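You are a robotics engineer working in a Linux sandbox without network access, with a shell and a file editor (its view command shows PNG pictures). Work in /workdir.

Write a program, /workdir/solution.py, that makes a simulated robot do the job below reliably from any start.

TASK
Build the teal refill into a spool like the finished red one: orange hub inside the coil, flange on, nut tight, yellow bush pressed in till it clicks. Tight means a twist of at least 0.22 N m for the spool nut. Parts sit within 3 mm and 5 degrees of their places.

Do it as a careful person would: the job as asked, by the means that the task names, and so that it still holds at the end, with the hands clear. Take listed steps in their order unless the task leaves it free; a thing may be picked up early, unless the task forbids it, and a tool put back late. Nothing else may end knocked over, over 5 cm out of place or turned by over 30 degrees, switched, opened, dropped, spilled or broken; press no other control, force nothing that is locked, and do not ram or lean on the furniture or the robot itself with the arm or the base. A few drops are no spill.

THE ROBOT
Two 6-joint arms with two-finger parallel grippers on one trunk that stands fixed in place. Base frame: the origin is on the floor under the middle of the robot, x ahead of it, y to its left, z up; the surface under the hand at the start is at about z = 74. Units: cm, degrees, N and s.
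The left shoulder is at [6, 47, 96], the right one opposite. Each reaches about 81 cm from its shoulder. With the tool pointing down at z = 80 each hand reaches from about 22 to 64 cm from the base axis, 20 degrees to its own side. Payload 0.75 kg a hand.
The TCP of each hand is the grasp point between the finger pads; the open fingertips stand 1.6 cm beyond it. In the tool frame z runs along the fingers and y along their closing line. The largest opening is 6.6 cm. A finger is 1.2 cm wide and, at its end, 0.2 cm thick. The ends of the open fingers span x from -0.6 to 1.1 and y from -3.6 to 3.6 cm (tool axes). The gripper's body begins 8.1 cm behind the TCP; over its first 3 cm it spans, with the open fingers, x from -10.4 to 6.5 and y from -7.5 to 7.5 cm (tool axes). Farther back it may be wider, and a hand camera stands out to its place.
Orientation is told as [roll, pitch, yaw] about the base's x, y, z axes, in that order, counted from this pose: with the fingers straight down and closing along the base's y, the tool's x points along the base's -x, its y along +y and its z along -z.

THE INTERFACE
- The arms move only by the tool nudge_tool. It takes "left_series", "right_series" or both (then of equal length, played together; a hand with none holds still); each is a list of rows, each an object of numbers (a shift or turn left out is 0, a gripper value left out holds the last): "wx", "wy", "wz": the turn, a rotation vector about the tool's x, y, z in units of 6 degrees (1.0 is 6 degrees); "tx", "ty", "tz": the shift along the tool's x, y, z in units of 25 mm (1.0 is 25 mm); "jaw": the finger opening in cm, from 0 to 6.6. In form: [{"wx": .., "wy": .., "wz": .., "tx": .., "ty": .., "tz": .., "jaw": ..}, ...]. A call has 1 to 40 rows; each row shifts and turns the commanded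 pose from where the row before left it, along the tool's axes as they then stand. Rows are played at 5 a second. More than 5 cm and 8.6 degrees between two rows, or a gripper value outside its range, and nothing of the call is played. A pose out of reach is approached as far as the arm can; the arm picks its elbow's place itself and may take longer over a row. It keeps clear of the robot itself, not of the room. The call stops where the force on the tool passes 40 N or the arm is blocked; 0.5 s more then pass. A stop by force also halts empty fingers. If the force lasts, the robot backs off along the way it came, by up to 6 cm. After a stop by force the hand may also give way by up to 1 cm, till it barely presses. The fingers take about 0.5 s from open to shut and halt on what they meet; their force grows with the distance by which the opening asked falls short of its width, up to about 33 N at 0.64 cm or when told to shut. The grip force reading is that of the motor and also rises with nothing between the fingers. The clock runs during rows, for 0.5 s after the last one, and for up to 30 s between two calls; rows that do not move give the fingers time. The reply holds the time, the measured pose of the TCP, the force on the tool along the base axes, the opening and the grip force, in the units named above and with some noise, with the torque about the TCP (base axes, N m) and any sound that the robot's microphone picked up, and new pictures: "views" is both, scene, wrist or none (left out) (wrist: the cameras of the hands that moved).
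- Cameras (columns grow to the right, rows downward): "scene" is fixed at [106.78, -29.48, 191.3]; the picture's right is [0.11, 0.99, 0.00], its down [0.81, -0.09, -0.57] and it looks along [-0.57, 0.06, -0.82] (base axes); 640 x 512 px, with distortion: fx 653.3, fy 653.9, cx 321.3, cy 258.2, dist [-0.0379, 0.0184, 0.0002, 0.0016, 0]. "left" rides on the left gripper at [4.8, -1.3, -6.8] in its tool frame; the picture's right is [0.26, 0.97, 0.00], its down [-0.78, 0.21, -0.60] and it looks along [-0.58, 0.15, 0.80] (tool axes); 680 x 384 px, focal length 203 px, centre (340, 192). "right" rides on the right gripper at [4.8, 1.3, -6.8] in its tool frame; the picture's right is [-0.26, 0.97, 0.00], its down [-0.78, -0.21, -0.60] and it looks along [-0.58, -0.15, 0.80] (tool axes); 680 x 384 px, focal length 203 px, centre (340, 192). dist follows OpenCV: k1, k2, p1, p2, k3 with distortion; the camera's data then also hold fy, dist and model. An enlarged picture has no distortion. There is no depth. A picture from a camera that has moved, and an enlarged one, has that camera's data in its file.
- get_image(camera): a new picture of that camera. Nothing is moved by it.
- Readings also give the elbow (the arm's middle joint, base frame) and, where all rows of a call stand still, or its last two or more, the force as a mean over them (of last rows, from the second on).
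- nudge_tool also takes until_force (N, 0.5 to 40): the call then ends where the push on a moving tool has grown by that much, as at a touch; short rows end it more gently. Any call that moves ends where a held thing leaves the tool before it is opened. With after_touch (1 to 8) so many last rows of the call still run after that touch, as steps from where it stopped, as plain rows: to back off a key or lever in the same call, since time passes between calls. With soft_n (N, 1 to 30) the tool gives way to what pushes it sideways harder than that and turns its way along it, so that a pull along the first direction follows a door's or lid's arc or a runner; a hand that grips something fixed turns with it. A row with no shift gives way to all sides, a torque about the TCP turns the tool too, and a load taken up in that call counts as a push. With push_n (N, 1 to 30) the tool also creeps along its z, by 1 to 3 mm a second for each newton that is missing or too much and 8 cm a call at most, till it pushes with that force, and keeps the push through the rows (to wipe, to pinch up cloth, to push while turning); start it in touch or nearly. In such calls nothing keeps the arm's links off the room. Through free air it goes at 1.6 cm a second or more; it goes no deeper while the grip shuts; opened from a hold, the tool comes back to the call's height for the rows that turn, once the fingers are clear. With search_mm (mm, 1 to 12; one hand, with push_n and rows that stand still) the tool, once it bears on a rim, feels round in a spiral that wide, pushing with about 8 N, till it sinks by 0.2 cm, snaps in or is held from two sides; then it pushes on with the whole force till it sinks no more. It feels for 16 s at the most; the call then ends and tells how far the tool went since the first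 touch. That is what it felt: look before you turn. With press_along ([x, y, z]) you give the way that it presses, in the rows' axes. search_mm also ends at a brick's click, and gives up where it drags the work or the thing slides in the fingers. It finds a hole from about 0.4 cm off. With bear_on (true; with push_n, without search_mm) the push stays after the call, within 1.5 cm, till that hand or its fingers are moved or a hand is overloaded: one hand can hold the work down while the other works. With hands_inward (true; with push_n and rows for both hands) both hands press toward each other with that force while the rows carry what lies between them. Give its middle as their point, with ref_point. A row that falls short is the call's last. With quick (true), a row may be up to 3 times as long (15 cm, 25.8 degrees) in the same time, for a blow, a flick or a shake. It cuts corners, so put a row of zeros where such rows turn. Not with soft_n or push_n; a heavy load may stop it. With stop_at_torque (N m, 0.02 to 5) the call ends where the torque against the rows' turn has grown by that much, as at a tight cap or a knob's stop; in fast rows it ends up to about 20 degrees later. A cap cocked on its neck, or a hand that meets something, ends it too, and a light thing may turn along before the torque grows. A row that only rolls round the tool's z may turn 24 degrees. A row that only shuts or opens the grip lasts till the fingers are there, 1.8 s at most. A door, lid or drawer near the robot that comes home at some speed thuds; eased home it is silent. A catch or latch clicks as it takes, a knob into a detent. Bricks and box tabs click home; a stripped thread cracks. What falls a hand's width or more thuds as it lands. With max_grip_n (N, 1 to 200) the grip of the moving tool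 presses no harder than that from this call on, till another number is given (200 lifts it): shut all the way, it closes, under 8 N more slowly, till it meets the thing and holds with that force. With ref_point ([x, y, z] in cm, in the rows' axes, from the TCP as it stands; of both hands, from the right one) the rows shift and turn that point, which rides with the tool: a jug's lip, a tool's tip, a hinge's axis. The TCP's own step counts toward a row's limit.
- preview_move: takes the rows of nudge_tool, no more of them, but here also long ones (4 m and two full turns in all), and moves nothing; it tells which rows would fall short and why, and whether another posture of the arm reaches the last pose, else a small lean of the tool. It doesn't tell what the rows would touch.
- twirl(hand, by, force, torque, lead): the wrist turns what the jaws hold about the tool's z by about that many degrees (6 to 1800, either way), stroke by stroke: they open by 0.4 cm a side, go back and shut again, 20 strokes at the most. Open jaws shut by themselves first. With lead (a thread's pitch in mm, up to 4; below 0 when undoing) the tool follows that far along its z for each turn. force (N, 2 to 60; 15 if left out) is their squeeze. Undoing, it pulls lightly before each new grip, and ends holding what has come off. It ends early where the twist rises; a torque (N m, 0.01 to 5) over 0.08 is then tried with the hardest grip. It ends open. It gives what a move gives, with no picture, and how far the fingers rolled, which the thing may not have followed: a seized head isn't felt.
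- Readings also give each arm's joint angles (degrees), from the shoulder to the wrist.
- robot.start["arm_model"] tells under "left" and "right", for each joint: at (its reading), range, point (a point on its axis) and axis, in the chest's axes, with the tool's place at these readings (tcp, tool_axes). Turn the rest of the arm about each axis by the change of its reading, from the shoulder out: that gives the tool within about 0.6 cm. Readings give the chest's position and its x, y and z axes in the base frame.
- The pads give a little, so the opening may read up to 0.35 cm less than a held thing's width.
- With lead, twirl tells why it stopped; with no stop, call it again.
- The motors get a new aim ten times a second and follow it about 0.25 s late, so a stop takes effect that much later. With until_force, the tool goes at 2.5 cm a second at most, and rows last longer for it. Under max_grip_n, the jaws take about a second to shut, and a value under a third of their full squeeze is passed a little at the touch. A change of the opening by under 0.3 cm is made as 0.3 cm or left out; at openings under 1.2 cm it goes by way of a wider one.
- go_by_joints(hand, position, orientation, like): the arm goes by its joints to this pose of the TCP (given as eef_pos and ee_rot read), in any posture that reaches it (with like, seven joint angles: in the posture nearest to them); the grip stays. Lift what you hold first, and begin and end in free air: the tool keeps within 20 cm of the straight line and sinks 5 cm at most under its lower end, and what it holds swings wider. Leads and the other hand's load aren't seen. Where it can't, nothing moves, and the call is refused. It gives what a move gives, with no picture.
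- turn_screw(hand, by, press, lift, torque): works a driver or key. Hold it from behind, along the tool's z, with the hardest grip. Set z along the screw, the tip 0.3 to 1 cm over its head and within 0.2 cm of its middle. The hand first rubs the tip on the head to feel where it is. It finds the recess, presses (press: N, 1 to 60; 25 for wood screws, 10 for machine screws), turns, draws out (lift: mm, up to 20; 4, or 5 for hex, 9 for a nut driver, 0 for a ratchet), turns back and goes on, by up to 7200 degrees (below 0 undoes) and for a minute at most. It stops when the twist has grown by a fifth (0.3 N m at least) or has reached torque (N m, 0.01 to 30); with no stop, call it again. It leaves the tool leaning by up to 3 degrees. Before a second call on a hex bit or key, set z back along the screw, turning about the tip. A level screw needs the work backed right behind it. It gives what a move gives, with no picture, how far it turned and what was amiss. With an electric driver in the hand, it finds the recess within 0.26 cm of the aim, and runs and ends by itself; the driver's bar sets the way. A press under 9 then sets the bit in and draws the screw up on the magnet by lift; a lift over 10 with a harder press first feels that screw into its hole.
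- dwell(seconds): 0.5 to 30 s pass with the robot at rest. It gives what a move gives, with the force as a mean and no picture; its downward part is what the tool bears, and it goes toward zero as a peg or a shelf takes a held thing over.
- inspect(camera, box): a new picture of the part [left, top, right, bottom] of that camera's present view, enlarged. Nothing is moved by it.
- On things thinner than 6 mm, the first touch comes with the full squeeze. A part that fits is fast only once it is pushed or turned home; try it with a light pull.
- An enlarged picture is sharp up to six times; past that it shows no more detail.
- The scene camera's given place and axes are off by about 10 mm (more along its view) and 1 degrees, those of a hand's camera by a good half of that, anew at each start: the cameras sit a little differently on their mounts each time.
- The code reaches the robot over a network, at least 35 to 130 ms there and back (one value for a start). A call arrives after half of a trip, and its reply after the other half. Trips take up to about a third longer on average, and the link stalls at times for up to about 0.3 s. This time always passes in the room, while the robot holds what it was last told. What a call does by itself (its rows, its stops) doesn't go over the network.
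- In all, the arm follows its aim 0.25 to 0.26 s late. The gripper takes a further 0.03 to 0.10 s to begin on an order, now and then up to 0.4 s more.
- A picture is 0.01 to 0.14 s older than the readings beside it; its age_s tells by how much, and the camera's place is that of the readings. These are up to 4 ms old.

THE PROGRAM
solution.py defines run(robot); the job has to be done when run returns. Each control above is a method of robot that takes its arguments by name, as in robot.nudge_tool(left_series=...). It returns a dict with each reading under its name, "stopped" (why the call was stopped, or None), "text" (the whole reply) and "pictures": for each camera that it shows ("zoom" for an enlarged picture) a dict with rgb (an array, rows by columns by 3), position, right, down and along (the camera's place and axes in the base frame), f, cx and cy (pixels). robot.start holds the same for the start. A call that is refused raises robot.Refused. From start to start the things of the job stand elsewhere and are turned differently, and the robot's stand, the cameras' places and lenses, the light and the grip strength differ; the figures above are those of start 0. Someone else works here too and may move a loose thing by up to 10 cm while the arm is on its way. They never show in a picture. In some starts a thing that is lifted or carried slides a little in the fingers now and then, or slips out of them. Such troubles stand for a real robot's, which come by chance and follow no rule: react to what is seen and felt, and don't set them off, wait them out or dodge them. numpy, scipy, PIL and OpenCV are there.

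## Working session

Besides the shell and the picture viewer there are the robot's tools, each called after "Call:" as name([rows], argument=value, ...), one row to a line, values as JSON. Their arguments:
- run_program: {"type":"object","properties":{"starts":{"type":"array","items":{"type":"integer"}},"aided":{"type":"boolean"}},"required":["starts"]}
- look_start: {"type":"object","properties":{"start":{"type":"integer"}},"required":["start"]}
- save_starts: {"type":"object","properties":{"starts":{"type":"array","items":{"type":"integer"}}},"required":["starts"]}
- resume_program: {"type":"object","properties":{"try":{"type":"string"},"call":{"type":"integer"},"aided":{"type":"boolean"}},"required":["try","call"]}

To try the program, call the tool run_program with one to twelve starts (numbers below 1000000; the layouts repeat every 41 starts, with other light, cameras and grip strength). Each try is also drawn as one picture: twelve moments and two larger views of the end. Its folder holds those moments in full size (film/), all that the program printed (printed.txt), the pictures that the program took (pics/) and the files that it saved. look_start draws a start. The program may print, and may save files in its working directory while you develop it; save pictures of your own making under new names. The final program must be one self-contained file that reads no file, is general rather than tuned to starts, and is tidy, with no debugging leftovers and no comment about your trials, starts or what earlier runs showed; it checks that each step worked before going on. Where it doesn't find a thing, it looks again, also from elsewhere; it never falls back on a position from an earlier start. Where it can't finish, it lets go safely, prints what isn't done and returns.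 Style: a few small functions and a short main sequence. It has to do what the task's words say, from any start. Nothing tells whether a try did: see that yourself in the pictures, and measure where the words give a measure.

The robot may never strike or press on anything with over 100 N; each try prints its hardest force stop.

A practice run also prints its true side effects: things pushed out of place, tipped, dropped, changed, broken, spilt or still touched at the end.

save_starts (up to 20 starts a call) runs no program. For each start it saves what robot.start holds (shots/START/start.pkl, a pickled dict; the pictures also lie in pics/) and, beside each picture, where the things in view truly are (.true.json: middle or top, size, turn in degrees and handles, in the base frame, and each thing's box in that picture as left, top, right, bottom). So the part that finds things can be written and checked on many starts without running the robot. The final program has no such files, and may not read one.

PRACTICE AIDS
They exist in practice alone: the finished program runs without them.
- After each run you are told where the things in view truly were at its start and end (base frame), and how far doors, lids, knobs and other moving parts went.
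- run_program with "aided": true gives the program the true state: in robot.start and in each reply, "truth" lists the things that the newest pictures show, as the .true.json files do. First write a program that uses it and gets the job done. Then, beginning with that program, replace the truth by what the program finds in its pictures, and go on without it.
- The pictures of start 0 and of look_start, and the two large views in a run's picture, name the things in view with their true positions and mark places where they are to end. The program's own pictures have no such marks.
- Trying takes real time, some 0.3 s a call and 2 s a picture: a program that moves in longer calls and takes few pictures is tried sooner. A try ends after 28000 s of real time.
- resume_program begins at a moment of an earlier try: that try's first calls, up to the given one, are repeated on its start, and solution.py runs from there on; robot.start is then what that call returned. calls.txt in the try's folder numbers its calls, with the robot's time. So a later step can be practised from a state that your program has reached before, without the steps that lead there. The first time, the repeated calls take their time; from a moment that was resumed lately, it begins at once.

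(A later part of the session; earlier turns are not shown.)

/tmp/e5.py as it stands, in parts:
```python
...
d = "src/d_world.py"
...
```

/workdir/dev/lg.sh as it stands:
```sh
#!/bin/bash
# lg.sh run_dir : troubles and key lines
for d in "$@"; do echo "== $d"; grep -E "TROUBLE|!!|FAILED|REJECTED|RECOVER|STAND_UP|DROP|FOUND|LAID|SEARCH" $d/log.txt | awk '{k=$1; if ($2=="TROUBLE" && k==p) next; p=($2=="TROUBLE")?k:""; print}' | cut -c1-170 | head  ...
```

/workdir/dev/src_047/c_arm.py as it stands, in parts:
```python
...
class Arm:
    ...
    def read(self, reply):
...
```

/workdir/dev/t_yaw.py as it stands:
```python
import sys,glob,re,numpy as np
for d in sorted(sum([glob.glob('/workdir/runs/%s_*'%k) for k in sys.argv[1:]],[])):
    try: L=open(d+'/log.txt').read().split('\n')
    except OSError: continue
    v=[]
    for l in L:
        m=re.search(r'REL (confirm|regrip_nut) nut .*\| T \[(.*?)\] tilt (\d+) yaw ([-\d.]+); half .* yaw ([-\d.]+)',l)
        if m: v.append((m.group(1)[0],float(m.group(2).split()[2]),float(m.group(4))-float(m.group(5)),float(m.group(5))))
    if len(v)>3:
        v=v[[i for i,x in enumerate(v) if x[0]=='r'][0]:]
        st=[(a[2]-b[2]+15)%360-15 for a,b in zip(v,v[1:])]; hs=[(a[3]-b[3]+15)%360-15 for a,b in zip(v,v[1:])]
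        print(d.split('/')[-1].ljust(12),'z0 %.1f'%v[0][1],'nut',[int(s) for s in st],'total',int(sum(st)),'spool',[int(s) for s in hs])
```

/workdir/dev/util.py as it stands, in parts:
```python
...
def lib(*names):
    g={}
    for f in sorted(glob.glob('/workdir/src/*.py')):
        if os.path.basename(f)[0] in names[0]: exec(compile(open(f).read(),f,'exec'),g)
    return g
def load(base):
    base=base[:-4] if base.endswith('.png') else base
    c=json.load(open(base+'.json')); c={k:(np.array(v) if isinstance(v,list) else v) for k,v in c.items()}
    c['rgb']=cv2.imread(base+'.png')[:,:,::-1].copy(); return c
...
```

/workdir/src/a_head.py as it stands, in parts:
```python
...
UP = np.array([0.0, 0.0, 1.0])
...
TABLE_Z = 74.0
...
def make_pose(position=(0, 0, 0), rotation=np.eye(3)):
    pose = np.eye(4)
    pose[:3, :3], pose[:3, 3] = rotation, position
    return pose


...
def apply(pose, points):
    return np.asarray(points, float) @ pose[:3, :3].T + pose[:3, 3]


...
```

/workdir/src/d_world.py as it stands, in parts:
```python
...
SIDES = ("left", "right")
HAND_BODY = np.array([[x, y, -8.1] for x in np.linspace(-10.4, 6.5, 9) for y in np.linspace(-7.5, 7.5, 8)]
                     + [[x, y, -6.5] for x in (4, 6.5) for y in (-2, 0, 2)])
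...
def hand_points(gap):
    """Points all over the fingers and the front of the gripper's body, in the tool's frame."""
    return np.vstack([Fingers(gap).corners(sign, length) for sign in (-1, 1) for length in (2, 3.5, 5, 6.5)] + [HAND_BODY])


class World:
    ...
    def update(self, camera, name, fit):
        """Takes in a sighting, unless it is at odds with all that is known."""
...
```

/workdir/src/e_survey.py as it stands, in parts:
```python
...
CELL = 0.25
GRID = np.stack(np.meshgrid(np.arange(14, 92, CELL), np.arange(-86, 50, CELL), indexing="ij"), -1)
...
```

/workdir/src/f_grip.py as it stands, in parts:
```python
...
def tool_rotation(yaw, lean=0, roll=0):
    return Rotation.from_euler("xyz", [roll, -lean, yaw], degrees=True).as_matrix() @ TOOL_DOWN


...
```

Call:
run_program(starts=[46,166,171,211,219,428,292,296,218,304,294,97], aided=true)

```text
start 46: the program ran to its end; ended at 462 s after 398 calls; force stops 0; side effects: none; picture: runs/051_start46/film.png
truly, at the start (base frame, cm): empty spool half middle [49.2, -30.6, 77.8], turned -29.0 degrees; teal refill coil middle [51.3, -11.3, 75.8], turned -82.0 degrees; orange hub middle [48.1, 8.0, 76.7], turned -78.0 degrees; top flange middle [48.7, -50.8, 74.9], turned 22.0 degrees; spool nut middle [41.0, 6.4, 75.1], turned -78.0 degrees; yellow bush middle [35.7, 5.3, 75.5], turned -78.0 degrees; purple parts tray middle [42.7, 6.8, 74.7], turned -78.0 degrees; finished red spool middle [69.6, -36.7, 78.3], turned -96.0 degrees
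truly, at the end (base frame, cm): empty spool half middle [51.9, -28.8, 77.8], turned 144.0 degrees; teal refill coil middle [51.9, -28.8, 76.2], turned 76.0 degrees; orange hub middle [51.9, -28.8, 77.3], turned 27.0 degrees; top flange middle [52.0, -28.7, 78.9], turned -140.0 degrees; spool nut middle [51.9, -28.8, 80.5], turned 37.0 degrees; yellow bush middle [51.9, -28.8, 81.6], turned -117.0 degrees; purple parts tray middle [42.6, 6.7, 74.7], turned -77.0 degrees

start 166: the program ran to its end; ended at 2701 s after 356 calls; force stops 0; side effects: none; picture: runs/051_start166/film.png
truly, at the start (base frame, cm): empty spool half middle [53.5, -32.4, 77.8], turned 97.0 degrees; teal refill coil middle [54.0, -7.7, 75.8], turned 86.0 degrees; orange hub middle [58.4, 7.7, 76.7], turned -84.0 degrees; top flange middle [60.2, -50.0, 74.9], turned -81.0 degrees; spool nut middle [51.2, 7.0, 75.1], turned -84.0 degrees; yellow bush middle [45.8, 6.4, 75.5], turned -84.0 degrees
truly, at the end (base frame, cm): empty spool half middle [53.6, -32.4, 77.8], turned 97.0 degrees; teal refill coil middle [53.6, -32.4, 76.2], turned 64.0 degrees; orange hub middle [58.4, 7.7, 76.7], turned -84.0 degrees; top flange middle [60.2, -50.0, 74.9], turned -81.0 degrees; spool nut middle [51.2, 7.0, 75.1], turned -84.0 degrees; yellow bush middle [45.8, 6.4, 75.5], turned -84.0 degrees; purple parts tray middle [52.9, 7.2, 74.7], turned -84.0 degrees
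Stopped: the hub is out of reach. Not done: hub inside the coil, flange on, nut on the spindle, nut tight, bush in the spindle, bush clicked home.

start 171: the program ran to its end; ended at 663 s after 512 calls; force stops 0; side effects: none; picture: runs/051_start171/film.png
truly, at the start (base frame, cm): empty spool half middle [49.9, -8.5, 77.8], turned -85.0 degrees; teal refill coil middle [50.6, 11.1, 75.8], turned 31.0 degrees; orange hub middle [58.8, 27.4, 76.7], turned -88.0 degrees; top flange middle [45.6, -27.6, 74.9], turned -56.0 degrees; spool nut middle [51.5, 27.2, 75.1], turned -88.0 degrees; yellow bush middle [46.1, 27.1, 75.5], turned -88.0 degrees; purple parts tray middle [53.3, 27.3, 74.7], turned -88.0 degrees
truly, at the end (base frame, cm): empty spool half middle [48.5, -11.4, 77.8], turned 40.0 degrees; teal refill coil middle [48.5, -11.4, 76.2], turned 137.0 degrees; orange hub middle [48.4, -11.4, 77.3], turned -31.0 degrees; top flange middle [48.4, -11.4, 78.9], turned 72.0 degrees; spool nut middle [48.5, -11.4, 80.5], turned -19.0 degrees; yellow bush middle [48.5, -11.4, 81.6], turned -142.0 degrees; purple parts tray middle [53.3, 27.3, 74.7], turned -88.0 degrees

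start 211: the program ran to its end; ended at 402 s after 352 calls; force stops 0; side effects: none; picture: runs/051_start211/film.png
truly, at the start (base frame, cm): empty spool half middle [47.0, -30.2, 77.8], turned -88.0 degrees; teal refill coil middle [37.5, -9.8, 75.8], turned 151.0 degrees; orange hub middle [48.2, 6.7, 76.7], turned -87.0 degrees; top flange middle [49.7, -50.6, 74.9], turned 126.0 degrees; spool nut middle [41.0, 6.4, 75.1], turned -87.0 degrees; yellow bush middle [35.6, 6.1, 75.5], turned -87.0 degrees; purple parts tray middle [42.8, 6.4, 74.7], turned -87.0 degrees; finished red spool middle [69.5, -30.9, 78.3], turned -95.0 degrees
truly, at the end (base frame, cm): empty spool half middle [47.6, -30.0, 77.8], turned 70.0 degrees; teal refill coil middle [47.6, -30.0, 76.2], turned -81.0 degrees; orange hub middle [47.6, -30.0, 77.3], turned 5.0 degrees; top flange middle [47.6, -30.0, 78.9], turned -49.0 degrees; spool nut middle [47.6, -30.0, 80.5], turned 33.0 degrees; yellow bush middle [47.6, -30.0, 81.6], turned -124.0 degrees; purple parts tray middle [42.8, 6.5, 74.7], turned -88.0 degrees

start 219: the program ran to its end; ended at 594 s after 478 calls; force stops 0; side effects: none; picture: runs/051_start219/film.png
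truly, at the start (base frame, cm): empty spool half middle [56.1, -23.0, 77.8], turned -90.0 degrees; teal refill coil middle [52.8, -5.7, 75.8], turned -146.0 degrees; orange hub middle [59.6, 11.1, 76.7], turned -94.0 degrees; top flange middle [50.5, -40.2, 74.9], turned -179.0 degrees; spool nut middle [52.3, 11.5, 75.1], turned -94.0 degrees; yellow bush middle [46.9, 11.9, 75.5], turned -94.0 degrees
truly, at the end (base frame, cm): empty spool half middle [53.9, -23.2, 77.8], turned 66.0 degrees; teal refill coil middle [53.9, -23.1, 76.2], turned -5.0 degrees; top flange middle [53.9, -23.1, 78.9], turned -7.0 degrees; spool nut middle [53.9, -23.2, 80.5], turned -7.0 degrees; yellow bush middle [53.9, -23.2, 81.6], turned -139.0 degrees; purple parts tray middle [54.1, 11.4, 74.7], turned -94.0 degrees

start 428: the program ran to its end; ended at 516 s after 407 calls; force stops 0; side effects: none; picture: runs/051_start428/film.png
truly, at the start (base frame, cm): empty spool half middle [51.1, -33.0, 77.8], turned -90.0 degrees; teal refill coil middle [52.3, -15.0, 75.8], turned 172.0 degrees; orange hub middle [53.7, 2.1, 76.7], turned -84.0 degrees; top flange middle [43.3, -54.4, 74.9], turned -74.0 degrees; spool nut middle [46.4, 1.3, 75.1], turned -84.0 degrees; yellow bush middle [41.1, 0.7, 75.5], turned -84.0 degrees; purple parts tray middle [48.2, 1.5, 74.7], turned -84.0 degrees; finished red spool middle [70.9, -42.3, 78.3], turned -67.0 degrees
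truly, at the end (base frame, cm): empty spool half middle [52.8, -32.5, 77.8], turned 31.0 degrees; teal refill coil middle [52.8, -32.5, 76.2], turned -89.0 degrees; orange hub middle [52.9, -32.5, 77.3], turned -24.0 degrees; top flange middle [52.9, -32.4, 78.9], turned 88.0 degrees; spool nut middle [52.8, -32.5, 80.5], turned -3.0 degrees; yellow bush middle [52.8, -32.5, 81.6], turned -122.0 degrees; purple parts tray middle [48.3, 1.5, 74.7], turned -84.0 degrees

start 292: the program ran to its end; ended at 430 s after 370 calls; force stops 0; side effects: none; picture: runs/051_start292/film.png
truly, at the start (base frame, cm): empty spool half middle [49.2, -30.6, 77.8], turned -29.0 degrees; teal refill coil middle [51.3, -11.3, 75.8], turned -82.0 degrees; orange hub middle [48.1, 8.0, 76.7], turned -78.0 degrees; top flange middle [48.7, -50.8, 74.9], turned 22.0 degrees; spool nut middle [41.0, 6.4, 75.1], turned -78.0 degrees; yellow bush middle [35.7, 5.3, 75.5], turned -78.0 degrees; purple parts tray middle [42.7, 6.8, 74.7], turned -78.0 degrees; finished red spool middle [69.5, -36.7, 78.3], turned -96.0 degrees
truly, at the end (base frame, cm): empty spool half middle [52.9, -28.9, 77.8], turned 71.0 degrees; teal refill coil middle [52.9, -28.9, 76.2], turned 2.0 degrees; orange hub middle [52.9, -28.9, 77.3], turned -44.0 degrees; top flange middle [53.0, -28.8, 78.9], turned 143.0 degrees; spool nut middle [52.9, -28.9, 80.5], turned -21.0 degrees; yellow bush middle [52.9, -28.9, 81.6], turned -118.0 degrees; purple parts tray middle [42.8, 6.9, 74.7], turned -78.0 degrees

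start 296: the program ran to its end; ended at 557 s after 447 calls; force stops 0; side effects: none; picture: runs/051_start296/film.png
truly, at the start (base frame, cm): empty spool half middle [46.1, -28.0, 77.8], turned -90.0 degrees; teal refill coil middle [51.3, -10.8, 75.8], turned 132.0 degrees; orange hub middle [48.1, 6.5, 76.7], turned -96.0 degrees; top flange middle [42.9, -50.2, 74.9], turned 171.0 degrees; spool nut middle [40.9, 7.3, 75.1], turned -96.0 degrees; yellow bush middle [35.5, 7.8, 75.5], turned -96.0 degrees; purple parts tray middle [42.7, 7.1, 74.7], turned -96.0 degrees; finished red spool middle [66.5, -36.9, 78.3], turned -91.0 degrees
truly, at the end (base frame, cm): empty spool half middle [49.0, -24.6, 77.8], turned 55.0 degrees; teal refill coil middle [49.1, -24.7, 76.2], turned -94.0 degrees; orange hub middle [49.1, -24.6, 77.3], turned -10.0 degrees; top flange middle [49.1, -24.6, 78.9], turned -20.0 degrees; spool nut middle [49.0, -24.6, 80.5], turned -1.0 degrees; yellow bush middle [49.0, -24.6, 81.6], turned -138.0 degrees; purple parts tray middle [43.0, 7.7, 74.7], turned -97.0 degrees; finished red spool middle [66.5, -36.9, 78.3], turned -91.0 degrees

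start 218: the program ran to its end; ended at 443 s after 356 calls; force stops 0; side effects: none; picture: runs/051_start218/film.png
truly, at the start (base frame, cm): empty spool half middle [46.7, -32.3, 77.8], turned 162.0 degrees; teal refill coil middle [40.1, -11.4, 75.8], turned 84.0 degrees; orange hub middle [47.8, 7.3, 76.7], turned -82.0 degrees; top flange middle [37.9, -54.4, 74.9], turned -124.0 degrees; spool nut middle [40.6, 6.4, 75.1], turned -82.0 degrees; yellow bush middle [35.2, 5.6, 75.5], turned -82.0 degrees; purple parts tray middle [42.3, 6.6, 74.7], turned -82.0 degrees
truly, at the end (base frame, cm): empty spool half middle [48.0, -31.6, 77.8], turned -45.0 degrees; teal refill coil middle [48.0, -31.5, 76.2], turned -149.0 degrees; orange hub middle [48.0, -31.6, 77.3], turned 13.0 degrees; top flange middle [47.9, -31.6, 78.9], turned 63.0 degrees; spool nut middle [48.0, -31.6, 80.5], turned 27.0 degrees; yellow bush middle [48.0, -31.6, 81.6], turned -126.0 degrees; purple parts tray middle [42.3, 6.4, 74.7], turned -81.0 degrees

start 304: the program ran to its end; ended at 608 s after 486 calls; force stops 0; side effects: none; picture: runs/051_start304/film.png
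truly, at the start (base frame, cm): empty spool half middle [50.4, -17.5, 77.8], turned 21.0 degrees; teal refill coil middle [57.7, 1.1, 75.8], turned -173.0 degrees; orange hub middle [57.3, 17.0, 76.7], turned -93.0 degrees; top flange middle [46.0, -40.3, 74.9], turned 67.0 degrees; spool nut middle [50.0, 17.3, 75.1], turned -93.0 degrees; yellow bush middle [44.6, 17.6, 75.5], turned -93.0 degrees; purple parts tray middle [51.8, 17.2, 74.7], turned -93.0 degrees
truly, at the end (base frame, cm): empty spool half middle [59.3, -22.5, 77.8], turned 165.0 degrees; teal refill coil middle [59.4, -22.5, 76.2], turned -52.0 degrees; orange hub middle [59.3, -22.6, 77.3], turned 13.0 degrees; top flange middle [59.3, -22.5, 78.9], turned -84.0 degrees; spool nut middle [59.3, -22.5, 80.5], turned -5.0 degrees; yellow bush middle [59.3, -22.5, 81.6], turned -141.0 degrees; purple parts tray middle [51.8, 17.2, 74.7], turned -93.0 degrees

start 294: the program ran to its end; ended at 610 s after 502 calls; force stops 0; side effects: none; picture: runs/051_start294/film.png
truly, at the start (base frame, cm): empty spool half middle [49.9, -8.5, 77.8], turned -85.0 degrees; teal refill coil middle [50.6, 11.1, 75.8], turned 31.0 degrees; orange hub middle [58.8, 27.4, 76.7], turned -88.0 degrees; top flange middle [45.6, -27.6, 74.9], turned -56.0 degrees; spool nut middle [51.5, 27.2, 75.1], turned -88.0 degrees; yellow bush middle [46.1, 27.1, 75.5], turned -88.0 degrees; purple parts tray middle [53.3, 27.3, 74.7], turned -88.0 degrees
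truly, at the end (base frame, cm): empty spool half middle [48.3, -11.0, 77.8], turned 7.0 degrees; teal refill coil middle [48.3, -11.1, 76.2], turned 98.0 degrees; orange hub middle [48.3, -11.0, 77.3], turned -48.0 degrees; top flange middle [48.3, -11.0, 78.9], turned 58.0 degrees; spool nut middle [48.3, -11.0, 80.5], turned -45.0 degrees; yellow bush middle [48.3, -11.0, 81.6], turned -139.0 degrees; purple parts tray middle [53.4, 27.3, 74.7], turned -89.0 degrees

start 97: the program ran to its end; ended at 515 s after 427 calls; force stops 0; side effects: none; picture: runs/051_start97/film.png
truly, at the start (base frame, cm): empty spool half middle [56.3, -31.7, 77.8], turned 19.0 degrees; teal refill coil middle [50.0, -11.1, 75.8], turned -171.0 degrees; orange hub middle [57.8, 7.4, 76.7], turned -85.0 degrees; top flange middle [58.3, -53.9, 74.9], turned 160.0 degrees; spool nut middle [50.5, 6.8, 75.1], turned -85.0 degrees; yellow bush middle [45.1, 6.4, 75.5], turned -85.0 degrees; purple parts tray middle [52.3, 7.0, 74.7], turned -85.0 degrees
truly, at the end (base frame, cm): empty spool half middle [56.4, -27.8, 77.8], turned -179.0 degrees; teal refill coil middle [56.4, -27.8, 76.2], turned -30.0 degrees; orange hub middle [56.4, -27.7, 77.3], turned 21.0 degrees; top flange middle [56.3, -27.7, 78.9], turned -12.0 degrees; spool nut middle [56.4, -27.8, 80.5], turned 19.0 degrees; yellow bush middle [56.4, -27.8, 81.6], turned -118.0 degrees; purple parts tray middle [52.2, 6.9, 74.7], turned -85.0 degrees
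```

```bash
cd /workdir && for d in runs/050_*; do N=40 dev/lg.sh $d 2>&1 | grep -v "heard\|search_mm\|twists\|RECOVER" | cut -c1-150 | head -9; done; python3 dev/t_yaw.py 050
```

```text
== runs/050_*
grep: runs/050_*/log.txt: No such file or directory
grep: runs/050_*/log.txt: No such file or directory
```

```bash
cd /workdir && for d in runs/051_*; do N=40 dev/lg.sh $d 2>&1 | grep -v "heard\|search_mm\|twists\|RECOVER" | cut -c1-130 | head -7; done; python3 dev/t_yaw.py 051 2>&1 | tail -12; cut -c1-125 runs/051_start166/log.txt | head -60
```

```text
== runs/051_start166
[38] SEARCH coil
[52] SEARCH hub
[72] SEARCH nut
[92] SEARCH bush
[151] TROUBLE in pick the hub is out of reach
[153] SEARCH hub
== runs/051_start171
[96]   !! nudge_tool {} stopped in row 6 (right hand): the held thing left the tool; the commanded pose is now the measured one []
[96] TROUBLE in pick the right hand fell short: stopped in row 6 (right hand): the held thing left the tool; the commanded pose is
[99] SEARCH coil
== runs/051_start211
[218]       REJECTED right half
== runs/051_start218
[161]       REJECTED right coil
== runs/051_start219
== runs/051_start292
== runs/051_start294
== runs/051_start296
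== runs/051_start304
[75] SEARCH half
== runs/051_start428
[48]   !! nudge_tool {} stopped in row 8 (right hand): the held thing left the tool; the commanded pose is now the measured one []
[48] TROUBLE in lower the right hand fell short: stopped in row 8 (right hand): the held thing left the tool; the commanded pose i
[52] SEARCH coil
[176] TROUBLE in pick the flange is not where it was
[180] SEARCH flange
== runs/051_start46
== runs/051_start97
[379] SEARCH flange
051_start171 z0 6.4 nut [321, 304, 326, 128, 6, 0] total 1085 spool [4, 3, -1, 174, 29, 27]
051_start211 z0 6.4 nut [313, 318, 308, 143, 3] total 1085 spool [1, 3, 1, 174, 23]
051_start218 z0 6.4 nut [313, 316, 307, 146, 5] total 1087 spool [1, 5, 0, 176, 25]
051_start219 z0 6.4 nut [324, 303, 323, 133, 3] total 1086 spool [2, 3, 1, 170, 29]
051_start292 z0 6.4 nut [313, 319, 308, 143, 2, 1, 1] total 1087 spool [3, 4, -1, 176, 21, 22, 35]
051_start294 z0 6.4 nut [328, 300, 324, 130, 4, 0, 0] total 1086 spool [3, 7, 0, 174, 34, 21, 28]
051_start296 z0 6.4 nut [302, 320, 306, 173, 2, 1] total 1104 spool [2, 1, 3, 150, 21, 37]
051_start304 z0 6.4 nut [329, 311, 310, 132, 4] total 1086 spool [3, 1, 11, 169, 27]
051_start428 z0 6.4 nut [321, 315, 305, 143, 3, 1] total 1088 spool [1, 9, 0, 177, 21, 31]
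051_start46  z0 6.4 nut [311, 318, 306, 163, 2] total 1100 spool [1, 7, -1, 157, 24]
051_start97  z0 6.4 nut [297, 316, 306, 164, 3] total 1086 spool [1, 9, -1, 156, 27]
[6]    fit001 scene half sh0.53 n141 b0.00 reach1.8 d[ 1.38 -3.03 -2.46] tilt[ 1.09 -0.1 ]
[7]    fit002 scene half sh0.92 n244 b1.00 reach1.8 d[ 1.03 -2.27 -2.11] tilt[ 1.08 -0.08]
[8]    fit003 scene coil sh0.08 n27 b0.18 reach1.8 d[ 1.2  -4.02 -0.8 ] tilt[-3.66 -1.9 ]
[9]    fit004 scene coil sh0.26 n85 b0.19 reach1.8 d[-2.85  6.05  5.43] tilt[ 1.99 -0.64]
[10]    fit005 scene coil sh0.32 n98 b0.31 reach1.8 d[-2.79  6.19  4.63] tilt[0.5  1.75]
[11]    fit006 scene coil sh0.17 n55 b0.14 reach1.8 d[ 2.32 -2.67 -5.04] tilt[-1.92 -1.45]
[12]    fit007 scene coil sh0.06 n19 b0.08 reach1.8 d[ 1.13  2.26 -0.03] tilt[-0.55 -1.11]
[13]    fit008 scene hub sh0.21 n58 b0.41 reach1.8 d[ 2.62 -2.59 -2.01] tilt[-1.66 -0.48]
[14]    fit009 scene hub sh0.15 n42 b0.21 reach1.8 d[-1.99  5.01  2.63] tilt[0.54 0.28]
[15]    fit010 scene hub sh0.20 n55 b0.32 reach1.8 d[-3.17  3.76  0.99] tilt[-1.69 -1.2 ]
[16]    fit011 scene hub sh0.26 n74 b0.41 reach1.8 d[ 2.11 -4.03 -2.4 ] tilt[0.42 1.6 ]
[17]    fit012 scene hub sh0.16 n46 b0.21 reach1.8 d[-0.93  5.07  2.64] tilt[ 0.86 -0.31]
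[18]    fit013 scene flange sh0.93 n296 b1.00 reach1.8 d[-0.12  0.18  0.01] tilt[ 0.04 -0.03]
[19]    fit014 scene nut sh0.32 n56 b0.20 reach1.8 d[ 2.03 -5.48 -2.58] tilt[ 0.3  -1.54]
[20]    fit015 scene nut sh0.25 n6 b0.00 reach1.8 d[ 0.24 -3.93 -1.4 ] tilt[ 0.04 -0.24]
[21]    fit016 scene nut sh0.31 n53 b0.42 reach1.8 d[-1.7   3.59  3.34] tilt[0.19 0.47]
[22]    fit017 scene nut sh0.07 n7 b0.05 reach1.8 d[-2.73  2.49  1.83] tilt[ 0.23 -0.01]
[23]    fit018 scene nut sh0.30 n51 b0.35 reach1.8 d[-1.9   1.96  0.81] tilt[-0.73 -0.82]
[24]    fit019 scene bush sh0.23 n30 b0.29 reach1.8 d[-0.92 -1.62 -2.56] tilt[-0.25  0.17]
[25]    fit020 scene bush sh0.14 n18 b0.00 reach1.8 d[ 0.85 -0.65 -1.17] tilt[-0.    0.08]
[26]    fit021 scene bush sh0.23 n30 b0.29 reach1.8 d[ 3.62 -2.02 -3.7 ] tilt[0.1  0.31]
[27]    fit022 scene bush sh0.31 n50 b0.24 reach1.8 d[-1.52  2.51  1.98] tilt[-1.04 -0.34]
[28]    fit023 scene bush sh0.15 n19 b0.11 reach1.8 d[-0.15  1.48  1.09] tilt[-0.38 -0.87]
[29]    fit024 wrist other sh0.98 n106 b0.97 reach1.6 d[ 0.88 -0.45 -0.67] tilt[ 70.55 145.59]
[30]    fit025 scene half sh0.94 n249 b1.00 reach0.4 d[ 0.07 -0.16 -0.05] tilt[0.03 0.01]
[31]    fit026 wrist half sh0.15 n35 b0.00 reach14.0 d[-11.82  -0.64   3.55] tilt[-2.36  5.13]
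[32]    fit027 scene flange sh0.93 n295 b1.00 reach0.3 d[ 0.01 -0.03 -0.02] tilt[0.16 0.05]
[33]    fit028 wrist flange sh0.13 n34 b0.11 reach16.7 d[-13.49   8.01   2.97] tilt[6.49 4.21]
[34]    fit029 wrist other sh0.95 n100 b0.94 reach1.6 d[-0.94  0.02  1.05] tilt[-74.7 142.9]
[35]    fit030 scene half sh0.93 n248 b1.00 reach0.3 d[ 0.04 -0.07 -0.04] tilt[0.17 0.07]
[36]    fit031 wrist half sh0.86 n225 b0.52 reach9.0 d[-0.23 -1.97 -0.54] tilt[-4.45  0.38]
[37]    fit032 scene flange sh0.92 n294 b1.00 reach0.3 d[-0.01  0.02  0.01] tilt[0.15 0.06]
[38]    fit033 wrist flange sh0.91 n205 b1.00 reach1.4 d[ 0.75  0.26 -0.27] tilt[0.21 0.15]
[38] SEARCH coil
[40]    fit034 scene coil sh0.08 n26 b0.08 reach2.2 d[-1.27 -0.22 -2.5 ] tilt[ 0.52 -2.13]
[41]    fit035 scene coil sh0.07 n24 b0.08 reach2.2 d[-0.54  4.09 -0.27] tilt[ 4.74 -0.66]
[42]    fit036 scene coil sh0.10 n31 b0.09 reach2.2 d[-0.88  3.2   3.73] tilt[-3.08  0.17]
[45]    fit037 wrist coil sh0.09 n23 b0.16 reach2.2 d[ 1.25  6.72 -4.26] tilt[-0.31 -0.59]
[46]    fit038 wrist coil sh0.08 n16 b0.00 reach2.2 d[ 4.21  3.74 -0.91] tilt[-1.14 -0.76]
[47]    fit039 wrist coil sh0.28 n86 b0.21 reach2.2 d[ 0.12  0.2  -1.03] tilt[0.76 1.94]
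[47]    fit040 wrist coil sh0.83 n20 b0.75 reach2.2 d[ 6.43 -0.99 -6.35] tilt[-5.48 17.35]
[47]    fit041 wrist coil sh0.82 n36 b0.75 reach2.2 d[ 6.89 -0.85 -7.55] tilt[-19.26  16.79]
[51]    fit042 wrist coil sh0.86 n286 b0.99 reach2.2 d[ 0.83  0.23 -1.52] tilt[-0.05  0.81]
[51]    fit043 wrist coil sh0.82 n272 b1.00 reach2.2 d[ 1.44  0.23 -1.59] tilt[-0.16  0.87]
[51]    fit044 wrist coil sh0.83 n275 b1.00 reach2.2 d[ 1.26  0.66 -1.59] tilt[-0.13  0.83]
[51]    fit045 wrist coil sh0.85 n283 b0.99 reach2.2 d[ 0.83  0.84 -1.59] tilt[-0.11  0.82]
[51]    fit046 wrist coil sh0.85 n281 b0.99 reach2.2 d[ 0.4   0.67 -1.6 ] tilt[-0.08  0.81]
[51]    fit047 wrist coil sh0.87 n288 b0.97 reach2.2 d[ 0.22  0.23 -1.59] tilt[-0.04  0.8 ]
[51]    fit048 wrist coil sh0.87 n288 b0.99 reach2.2 d[ 0.4  -0.2  -1.59] tilt[-0.04  0.78]
[51]    fit049 wrist coil sh0.87 n287 b0.97 reach2.2 d[ 0.84 -0.38 -1.6 ] tilt[-0.03  0.78]
[51]    fit050 wrist coil sh0.88 n292 b0.99 reach2.2 d[ 1.27 -0.2  -1.59] tilt[0.03 0.78]
[52] SEARCH hub
[54]    fit051 scene hub sh0.24 n68 b0.43 reach2.2 d[ 6.32 -9.   -5.33] tilt[-1.56 -4.46]
[55]    fit052 scene hub sh0.18 n52 b0.38 reach2.2 d[ 3.1  -5.21 -3.87] tilt[ 7.04 -5.35]
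[56]    fit053 scene hub sh0.14 n41 b0.23 reach2.2 d[-1.94  1.51  4.82] tilt[-0.45 -0.65]
[59]    fit054 wrist hub sh0.18 n16 b0.00 reach2.2 d[-0.19 -1.23  0.37] tilt[-8.29 -3.67]
[60]    fit055 wrist hub sh0.17 n49 b0.23 reach2.2 d[1.5  2.28 2.71] tilt[-0.12 -5.78]
[60]    fit056 wrist hub sh0.75 n18 b0.00 reach2.2 d[ 2.07 -4.32 -3.66] tilt[41.1 50.3]
[60]    fit057 wrist hub sh1.00 n35 b1.00 reach2.2 d[ 2.83 -3.59 -4.61] tilt[-68.54  53.01]
[60]    fit058 wrist hub sh1.00 n36 b1.00 reach2.2 d[ 2.98 -3.76 -4.24] tilt[-68.69  52.76]
```

View /workdir/runs/051_start166/film.png

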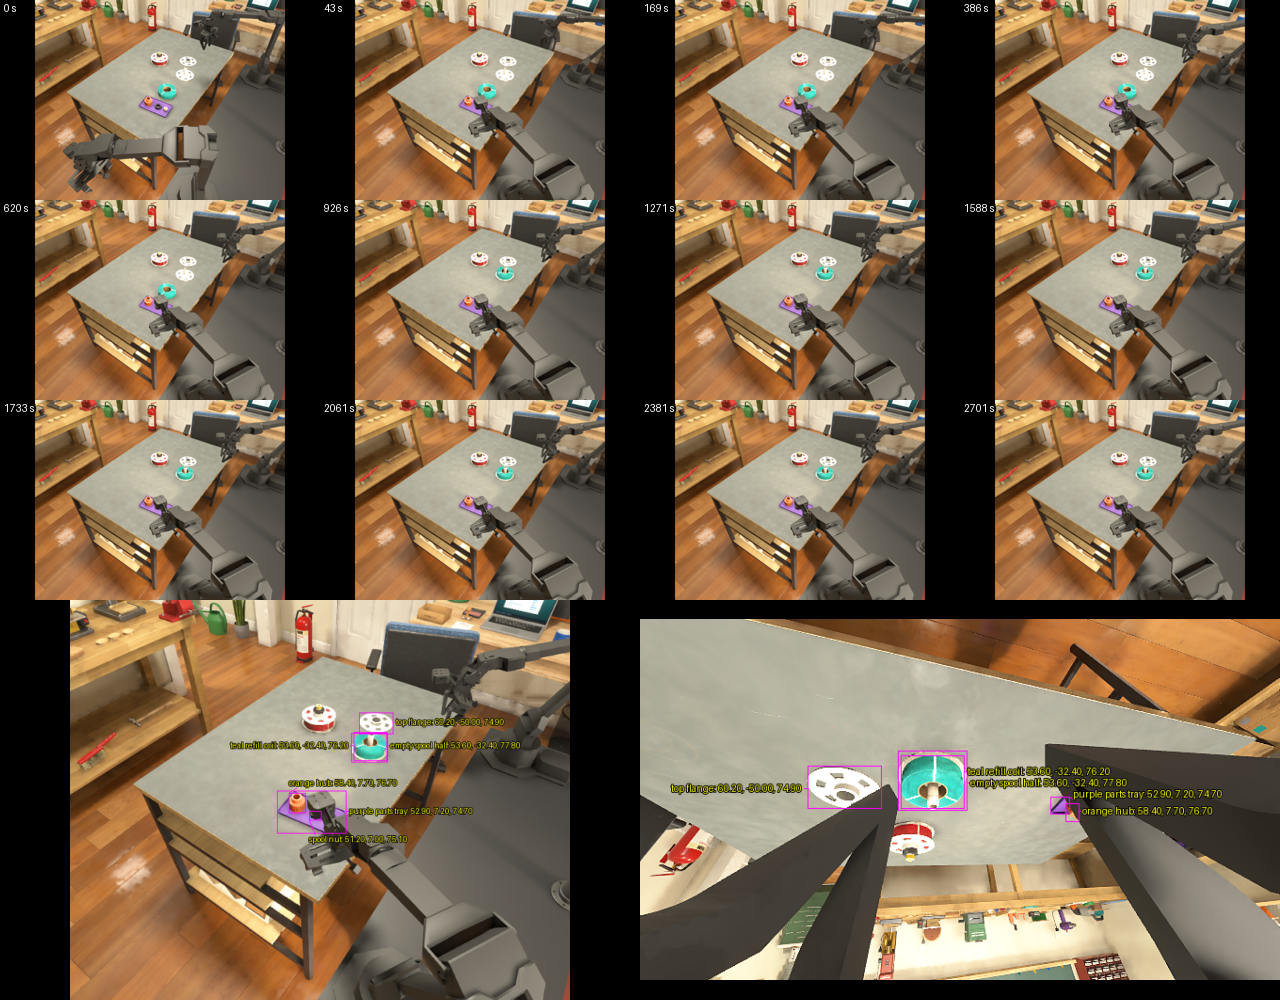

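```bash
cd /workdir && python3 - <<'E'
import re
L=open('runs/051_start166/log.txt').read().split('\n')
best={}
out=[]
for l in L[51:]:
    m=re.match(r'\[(\d+)\]\s+(fit\d+) (\w+) (\w+) sh([\d.]+) n(\d+)',l)
    if m:
        k=int(m[1]); s=float(m[5])*int(m[6])
        if k not in best: out.append(k); best[k]=(s,l)
        elif s>best[k][0]: best[k]=(s,l)
    else: out.append(l)
for o in out:
    l=best[o][1] if isinstance(o,int) else o
    m=re.match(r'\[(\d+)\]',l)
    if m and (52<=int(m[1])<=112 or 150<=int(m[1])<=178): print(l[:118])
E
ls runs/051_start166/pics | grep -v json | grep -v zoom | head -24 | tr '\n' ' '; python3 - <<'E'
import json,glob,numpy as np
P={}
for f in glob.glob('/workdir/shots/*/pics/000_scene.json')+glob.glob('/workdir/runs/047*/pics/000_scene.json'):
    n=int(f.split('/pics')[0].split('/')[-1].split('start')[-1]); P.setdefault(n%41,[]).append((n,np.round(json.load(open(f))['position']).astype(int).tolist()))
for k in sorted(P): print(k,P[k][0][1],P[k][-1][1],end=' | ')
E
```

```text
[52] SEARCH hub
[54]    fit051 scene hub sh0.24 n68 b0.43 reach2.2 d[ 6.32 -9.   -5.33] tilt[-1.56 -4.46]
[55]    fit052 scene hub sh0.18 n52 b0.38 reach2.2 d[ 3.1  -5.21 -3.87] tilt[ 7.04 -5.35]
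[56]    fit053 scene hub sh0.14 n41 b0.23 reach2.2 d[-1.94  1.51  4.82] tilt[-0.45 -0.65]
[59]    fit054 wrist hub sh0.18 n16 b0.00 reach2.2 d[-0.19 -1.23  0.37] tilt[-8.29 -3.67]
[60]    fit058 wrist hub sh1.00 n36 b1.00 reach2.2 d[ 2.98 -3.76 -4.24] tilt[-68.69  52.76]
[61]    fit073 wrist hub sh0.71 n20 b0.00 reach2.2 d[ 1.44  4.32 -1.81] tilt[-13.06  60.78]
[65]    fit075 wrist hub sh0.70 n37 b0.71 reach2.2 d[ 3.08  3.15 -3.66] tilt[ 91.99 -88.32]
[66]    fit076 wrist hub sh0.21 n59 b0.23 reach2.2 d[0.21 2.42 0.34] tilt[ 0.75 -0.03]
[67]    fit077 wrist hub sh0.21 n59 b0.29 reach2.2 d[ 3.49  2.47 -0.96] tilt[ 0.63 -6.21]
[71]    fit078 wrist hub sh0.89 n240 b0.91 reach2.2 d[ 2.59 -0.46 -0.79] tilt[0.77 2.77]
[72] SEARCH nut
[74]    fit081 scene nut sh0.90 n54 b1.00 reach2.2 d[ 1.94 -4.54 -1.45] tilt[25.16  9.54]
[75]    fit082 scene nut sh0.19 n32 b0.25 reach2.2 d[-1.08  5.38  1.99] tilt[ 1.1  -6.04]
[76]    fit083 scene nut sh0.31 n47 b0.35 reach2.2 d[-0.82  1.57  1.15] tilt[16.89  7.88]
[79]    fit084 wrist nut sh0.68 n116 b0.65 reach2.2 d[-8.25 -2.37  4.92] tilt[ 0.3  -0.03]
[80]    fit087 wrist nut sh0.15 n26 b0.27 reach2.2 d[ 0.1 -6.8 -5.7] tilt[4.77 0.51]
[81]    fit088 wrist nut sh0.22 n40 b0.27 reach2.2 d[-3.13 -0.32  3.71] tilt[-4.49 -1.68]
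[85]    fit089 wrist nut sh0.41 n7 b0.00 reach2.2 d[ 0.96 -0.67 -0.61] tilt[ 7.85 -2.01]
[86]    fit091 wrist nut sh0.65 n53 b1.00 reach2.2 d[-3.02 -3.78  3.05] tilt[-0.83 22.34]
[87]    fit094 wrist nut sh0.86 n32 b0.00 reach2.2 d[ 1.01  3.16 -2.31] tilt[ 0.64 54.86]
[91]    fit101 wrist nut sh0.89 n163 b1.00 reach2.2 d[ 1.08 -0.57 -1.49] tilt[0.76 2.71]
[92] SEARCH bush
[94]    fit113 scene bush sh0.68 n68 b1.00 reach2.2 d[  5.58  -6.21 -16.26] tilt[69.44  1.06]
[95]    fit120 scene bush sh0.63 n62 b1.00 reach2.2 d[-0.15 -0.75  3.04] tilt[65.37  1.45]
[96]    fit125 scene bush sh0.65 n66 b1.00 reach2.2 d[  8.85  -6.12 -16.28] tilt[69.5   1.07]
[99]    fit133 wrist bush sh0.76 n132 b0.76 reach2.2 d[-10.91  -3.82   5.75] tilt[ 0.49 -0.25]
[100]    fit134 wrist bush sh0.13 n12 b0.00 reach2.2 d[ 0.34 -0.69 -0.35] tilt[-8.15 -2.7 ]
[101]    fit135 wrist bush sh0.32 n53 b0.62 reach2.2 d[ 7.21  2.55 -1.94] tilt[1.65 2.8 ]
[105]    fit136 wrist bush sh0.64 n105 b0.16 reach2.2 d[ 0.39  0.89 -0.7 ] tilt[0.15 0.67]
[106]    fit137 wrist bush sh0.27 n38 b0.41 reach2.2 d[-5.84 -0.94  2.2 ] tilt[-23.39  33.83]
[107]    fit138 wrist bush sh0.28 n49 b0.18 reach2.2 d[-5.97 -5.71  2.54] tilt[ 6.3 -9.6]
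[111]    fit139 wrist bush sh0.69 n94 b0.09 reach2.2 d[ 0.77 -0.46 -1.08] tilt[0.79 2.66]
[112] DRAW_HALF_NEAR half
[112] PUT_ON coil
[112] PICK right coil (np.float64(75.0), 0, -1)
[151] PICK right hub None
[151] TROUBLE in pick the hub is out of reach
[151] TROUBLE in put_on the hub is out of reach
[151] RECOVER hub False
[153] SEARCH hub
[155]    fit155 scene hub sh0.22 n63 b0.43 reach2.2 d[ 4.76 -6.03 -3.64] tilt[-1.17 -4.43]
[156]    fit156 scene hub sh0.14 n38 b0.12 reach2.2 d[-0.27 -0.28 -2.59] tilt[2.64 2.08]
[157]    fit157 scene hub sh0.15 n43 b0.30 reach2.2 d[ 3.56 -7.   -4.74] tilt[ 1.97 -3.38]
[160]    fit161 wrist hub sh0.69 n72 b0.00 reach2.2 d[ 0.29  0.21 -3.47] tilt[-169.61   59.85]
[162]    fit162 scene coil sh0.94 n158 b1.00 reach1.3 d[-0.04 -0.09 -0.01] tilt[ 0.06 -0.05]
[163]    fit163 scene half sh0.99 n153 b1.00 reach0.7 d[-0.02  0.    0.01] tilt[0.3  0.13]
[163] PUT_ON hub
[166]    fit164 wrist coil sh0.87 n185 b1.00 reach1.4 d[-0.04  0.08  0.  ] tilt[0.32 0.83]
[167]    fit165 wrist half sh0.94 n99 b1.00 reach0.4 d[ 0.02 -0.   -0.02] tilt[ 0.26 -0.04]
[169]    fit166 wrist coil sh0.86 n154 b1.00 reach0.4 d[-0.02 -0.01 -0.  ] tilt[0.08 0.44]
[170]    fit167 wrist half sh0.84 n83 b1.00 reach0.3 d[ 0.03 -0.    0.01] tilt[ 0.15 -0.08]
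[171]    fit168 wrist hub sh0.80 n76 b0.00 reach1.3 d[ 0.59  0.47 -0.5 ] tilt[-16.95 178.64]
[171] STAND_UP hub
[172] TROUBLE in stand_up there is no room to set the hub down
[172] TROUBLE in put_on there is no room to set the hub down
[172] RECOVER hub False
[176] SEARCH hub
[178]    fit169 scene hub sh0.24 n68 b0.39 reach2.2 d[ 6.19 -8.93 -5.2 ] tilt[-1.42 -4.17]
000_left.png 000_right.png 000_scene.png 006_scene.png 042_scene.png 050_right.png 059_right.png 063_scene.png 071_right.png 080_right.png 089_left.png 093_scene.png 098_right.png 105_right.png 112_left.png 115_scene.png 123_right.png 131_right.png 139_left.png 182_scene.png 185_scene.png 191_right.png 205_scene.png 210_scene.png 0 [93, 27, 134] [101, 51, 163] | 1 [111, -40, 142] [84, -76, 146] | 2 [75, 39, 150] [118, -1, 142] | 3 [97, 2, 147] [76, 34, 138] | 4 [66, 38, 157] [108, 10, 148] | 5 [71, 35, 152] [86, -80, 141] | 6 [88, 32, 142] [90, 23, 149] | 7 [91, -43, 149] [88, -57, 138] | 8 [88, -45, 159] [109, 34, 173] | 9 [74, 43, 136] [108, -40, 141] | 10 [107, -69, 135] [60, 40, 155] | 11 [96, 41, 175] [78, 33, 141] | 12 [96, -47, 156] [69, 20, 164] | 13 [105, -16, 148] [108, -10, 142] | 14 [101, -16, 179] [109, -25, 138] | 15 [19, -124, 167] [115, 12, 139] | 16 [112, -31, 148] [99, 29, 136] | 17 [92, 15, 155] [103, -5, 153] | 18 [101, 35, 177] [83, -63, 158] | 19 [105, -60, 134] [102, 29, 190] | 20 [89, -61, 159] [89, -61, 159] | 21 [53, 95, 158] [53, 95, 158] | 22 [53, 27, 163] [53, 27, 163] | 23 [99, 41, 181] [99, 41, 181] | 24 [108, -2, 138] [108, -2, 138] | 25 [98, 11, 145] [98, 11, 145] | 26 [91, 9, 148] [91, 9, 148] | 27 [84, -63, 156] [84, -63, 156] | 28 [99, 2, 194] [99, 2, 194] | 29 [112, -39, 133] [112, -39, 133] | 
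```

```bash
cd /workdir && python3 - <<'E'
import json,glob,numpy as np,cv2,pickle
P={}
for f in glob.glob('/workdir/shots/*/pics/000_scene.json')+glob.glob('/workdir/runs/0[3-9]*/pics/000_scene.json'):
    n=int(f.split('/pics')[0].split('/')[-1].split('start')[-1]); P[n]=np.array(json.load(open(f))['position'])
rows=[]
for n,p in P.items():
    d=p-[50,-18,74]; rows.append((round(np.degrees(np.arctan2(d[1],d[0]))),round(np.degrees(np.arctan2(d[2],np.hypot(*d[:2])))),n,p.round().astype(int).tolist()))
rows.sort(); print(len(rows)); print(rows[:14]); print(rows[-22:])
pickle.dump(P,open('dev/campos.pkl','wb'))
d='runs/051_start166/pics/'
a=np.hstack([cv2.imread(d+'006_scene.png'),cv2.imread(d+'182_scene.png')])
b=np.hstack([cv2.resize(cv2.imread(d+x+'.png'),(640,361)) for x in ('089_left','080_right')])
cv2.imwrite('dev/z.png',np.vstack([a,b]))
s=pickle.load(open('shots/166/start.pkl','rb')); m=s['arm_model']['left']
for k in m: print(k,np.round(m[k],1).tolist())
E
```

```text
190
[(-128, 35, 52, [-6, -89, 136]), (-106, 40, 261, [19, -124, 167]), (-104, 45, 217, [32, -92, 150]), (-103, 35, 138, [30, -103, 135]), (-95, 40, 137, [44, -88, 132]), (-77, 48, 301, [64, -77, 143]), (-68, 44, 1, [76, -84, 143]), (-67, 41, 296, [78, -85, 136]), (-65, 40, 142, [80, -83, 135]), (-62, 39, 127, [86, -86, 135]), (-62, 58, 305, [76, -65, 161]), (-60, 40, 207, [88, -85, 140]), (-60, 43, 292, [86, -80, 141]), (-60, 47, 247, [84, -76, 146])]
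[(74, 55, 291, [66, 38, 157]), (76, 51, 135, [64, 41, 149]), (76, 57, 103, [64, 35, 158]), (77, 46, 414, [72, 76, 174]), (77, 57, 82, [62, 32, 154]), (78, 54, 221, [62, 38, 152]), (78, 65, 252, [59, 24, 166]), (80, 54, 420, [60, 40, 155]), (80, 58, 60, [59, 35, 162]), (82, 52, 294, [59, 46, 158]), (83, 51, 94, [58, 42, 150]), (84, 58, 15, [55, 35, 160]), (86, 48, 42, [54, 47, 146]), (86, 63, 22, [53, 27, 163]), (88, 58, 128, [52, 36, 159]), (89, 37, 21, [53, 95, 158]), (89, 48, 59, [51, 43, 141]), (91, 43, 250, [49, 54, 142]), (91, 57, 53, [49, 37, 158]), (95, 57, 62, [45, 37, 158]), (104, 54, 98, [36, 38, 155]), (117, 42, 166, [4, 74, 167])]
at [-29.9, 3.4, 0.0, 101.7, -0.0, 76.6, -29.8]
range [[-175.0, 175.0], [-104.0, 70.0], [0.0, 0.0], [2.0, 178.0], [-175.0, 175.0], [-105.0, 126.0], [-175.0, 175.0]]
point [[6.0, 47.0, -4.8], [6.0, 47.0, 0.0], [6.0, 47.0, 0.0], [12.7, 50.8, 29.6], [29.4, 60.5, 24.4], [37.8, 65.3, 21.8], [37.6, 65.1, 11.3]]
axis [[0.0, 0.0, -1.0], [-0.5, 0.9, 0.0], [0.0, 0.0, 0.0], [-0.5, 0.9, 0.0], [-0.8, -0.5, 0.3], [-0.5, 0.9, 0.0], [0.0, 0.0, 1.0]]Traceback (most recent call last):
  File "<stdin>", line 15, in <module>
    return _wrapfunc(a, 'round', decimals=decimals, out=out)
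    return _wrapit(obj, method, *args, **kwds)
    result = getattr(arr, method)(*args, **kwds)
numpy._core._exceptions._UFuncOutputCastingError: Cannot cast ufunc 'multiply' output from dtype('float64') to dtype('bool') with casting rule 'same_kind'
```

View /workdir/dev/z.png

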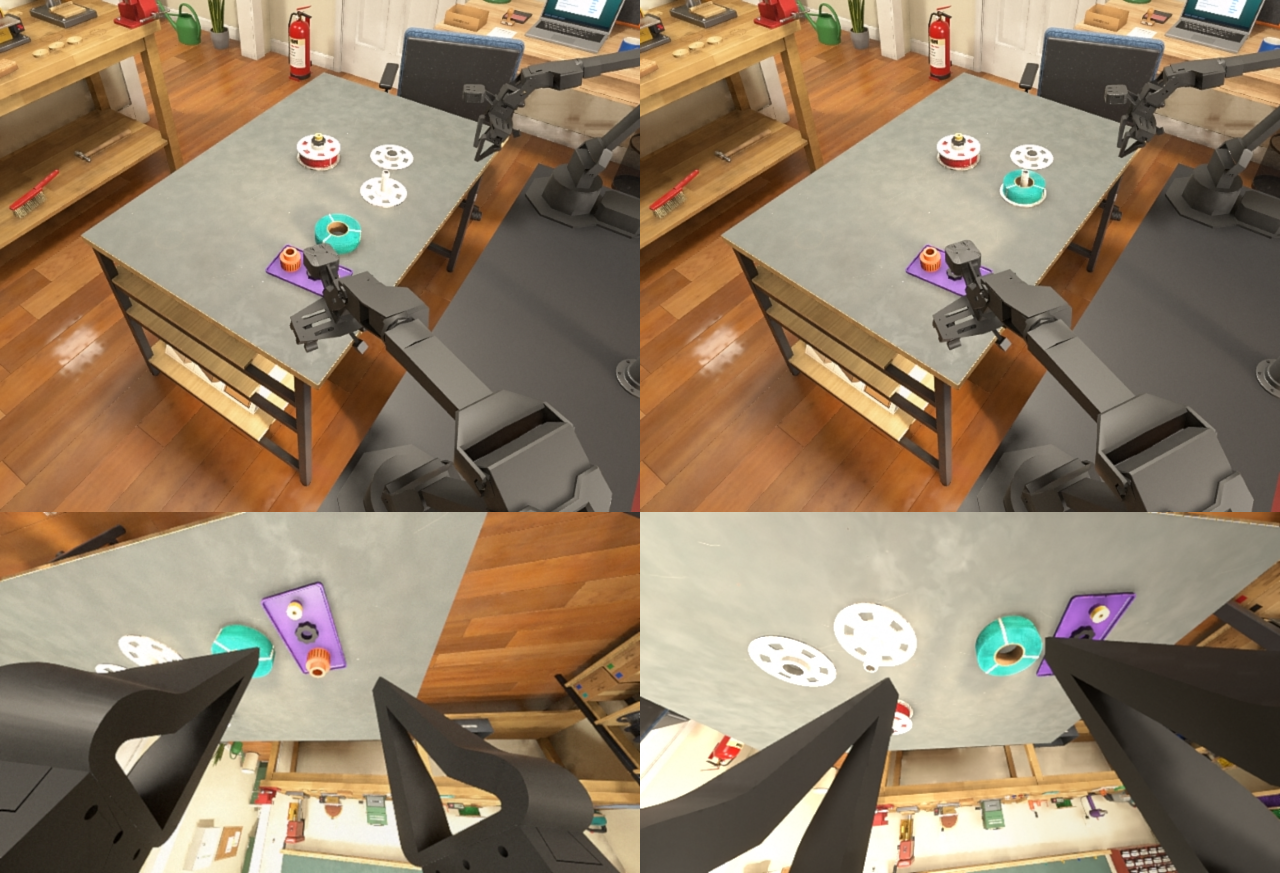

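```bash
cd /workdir && cat > dev/t_park.py <<'E'
import sys; sys.path.insert(0,'/workdir/dev')
from util import *
g=lib('abcdefg'); globals().update(g)
P=pickle.load(open('dev/campos.pkl','rb'))
S=[pickle.load(open(f,'rb')) for f in glob.glob('shots/*/start.pkl')]
for side in SIDES:
    p=np.array([s[side+'_eef_pos'] for s in S]); sh=np.array([6,47 if side=='left' else -47])
    b=np.degrees(np.arctan2(p[:,1]-sh[1],p[:,0]-sh[0])); print(side,p.min(0),p.max(0),'bearing',np.percentile(b,[0,5,50,95,100]))
body=np.vstack([hand_points(6.6),HAND_BODY-14*UP])
work=(np.abs(GRID-[48,-14])<[18,44]).all(2)
def hidden(eye,side,out):
    sg=1 if side=='left' else -1; a=np.radians(sg*out)
    pose=make_pose([6+27.4*np.cos(a),sg*47+27.4*np.sin(a),98],tool_rotation(sg*out,18))
    pts=apply(pose,body); sh=(eye+(pts-eye)*(eye[2]-TABLE_Z)/np.maximum(eye[2]-pts[:,2:],1))[:,:2]
    m=np.zeros(work.shape,np.uint8); cv2.fillConvexPoly(m,cv2.convexHull(np.clip((sh-GRID[0,0])/CELL,-5000,5000)[:,::-1].astype(np.int32)),1)
    return round(float(m[work].mean()),2), round(float((np.abs(sh-[48,-14])<[18,44]).all(1).mean()),2)
for side in SIDES:
    for n,eye in sorted(P.items()):
        h=[hidden(eye,side,o) for o in (-29,0,29)]
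        if h[0][0]>0.005: print(side,n,eye.round(),h)
E
python3 dev/t_park.py; ls -d runs/*_start52 runs/*_start98 runs/*_start138 runs/*_start137 2>/dev/null | tr '\n' ' '
```

```text
left [26.18 -3.04 95.37] [ 39.74  68.72 108.79] bearing [-65.75 -62.86 -54.95 -40.5   36.98]
right [ 26.55 -47.34  96.63] [ 48.15  -4.76 109.61] bearing [-0.69 13.58 38.31 54.32 62.03]
left 98 [ 36.  38. 155.] [(0.03, 0.05), (0.0, 0.0), (0.0, 0.0)]
left 166 [  4.  74. 167.] [(0.45, 0.93), (0.24, 0.4), (0.02, 0.03)]
right 52 [ -6. -89. 136.] [(0.23, 0.44), (0.22, 0.39), (0.27, 0.47)]
right 138 [  30. -103.  135.] [(0.08, 0.14), (0.31, 0.45), (0.36, 0.28)]
right 217 [ 32. -92. 150.] [(0.17, 0.24), (0.34, 0.55), (0.26, 0.3)]
right 261 [  19. -124.  167.] [(0.22, 0.46), (0.41, 0.69), (0.41, 0.67)]
runs/032_start52 runs/038_start98 runs/046_start137 runs/046_start138 
```

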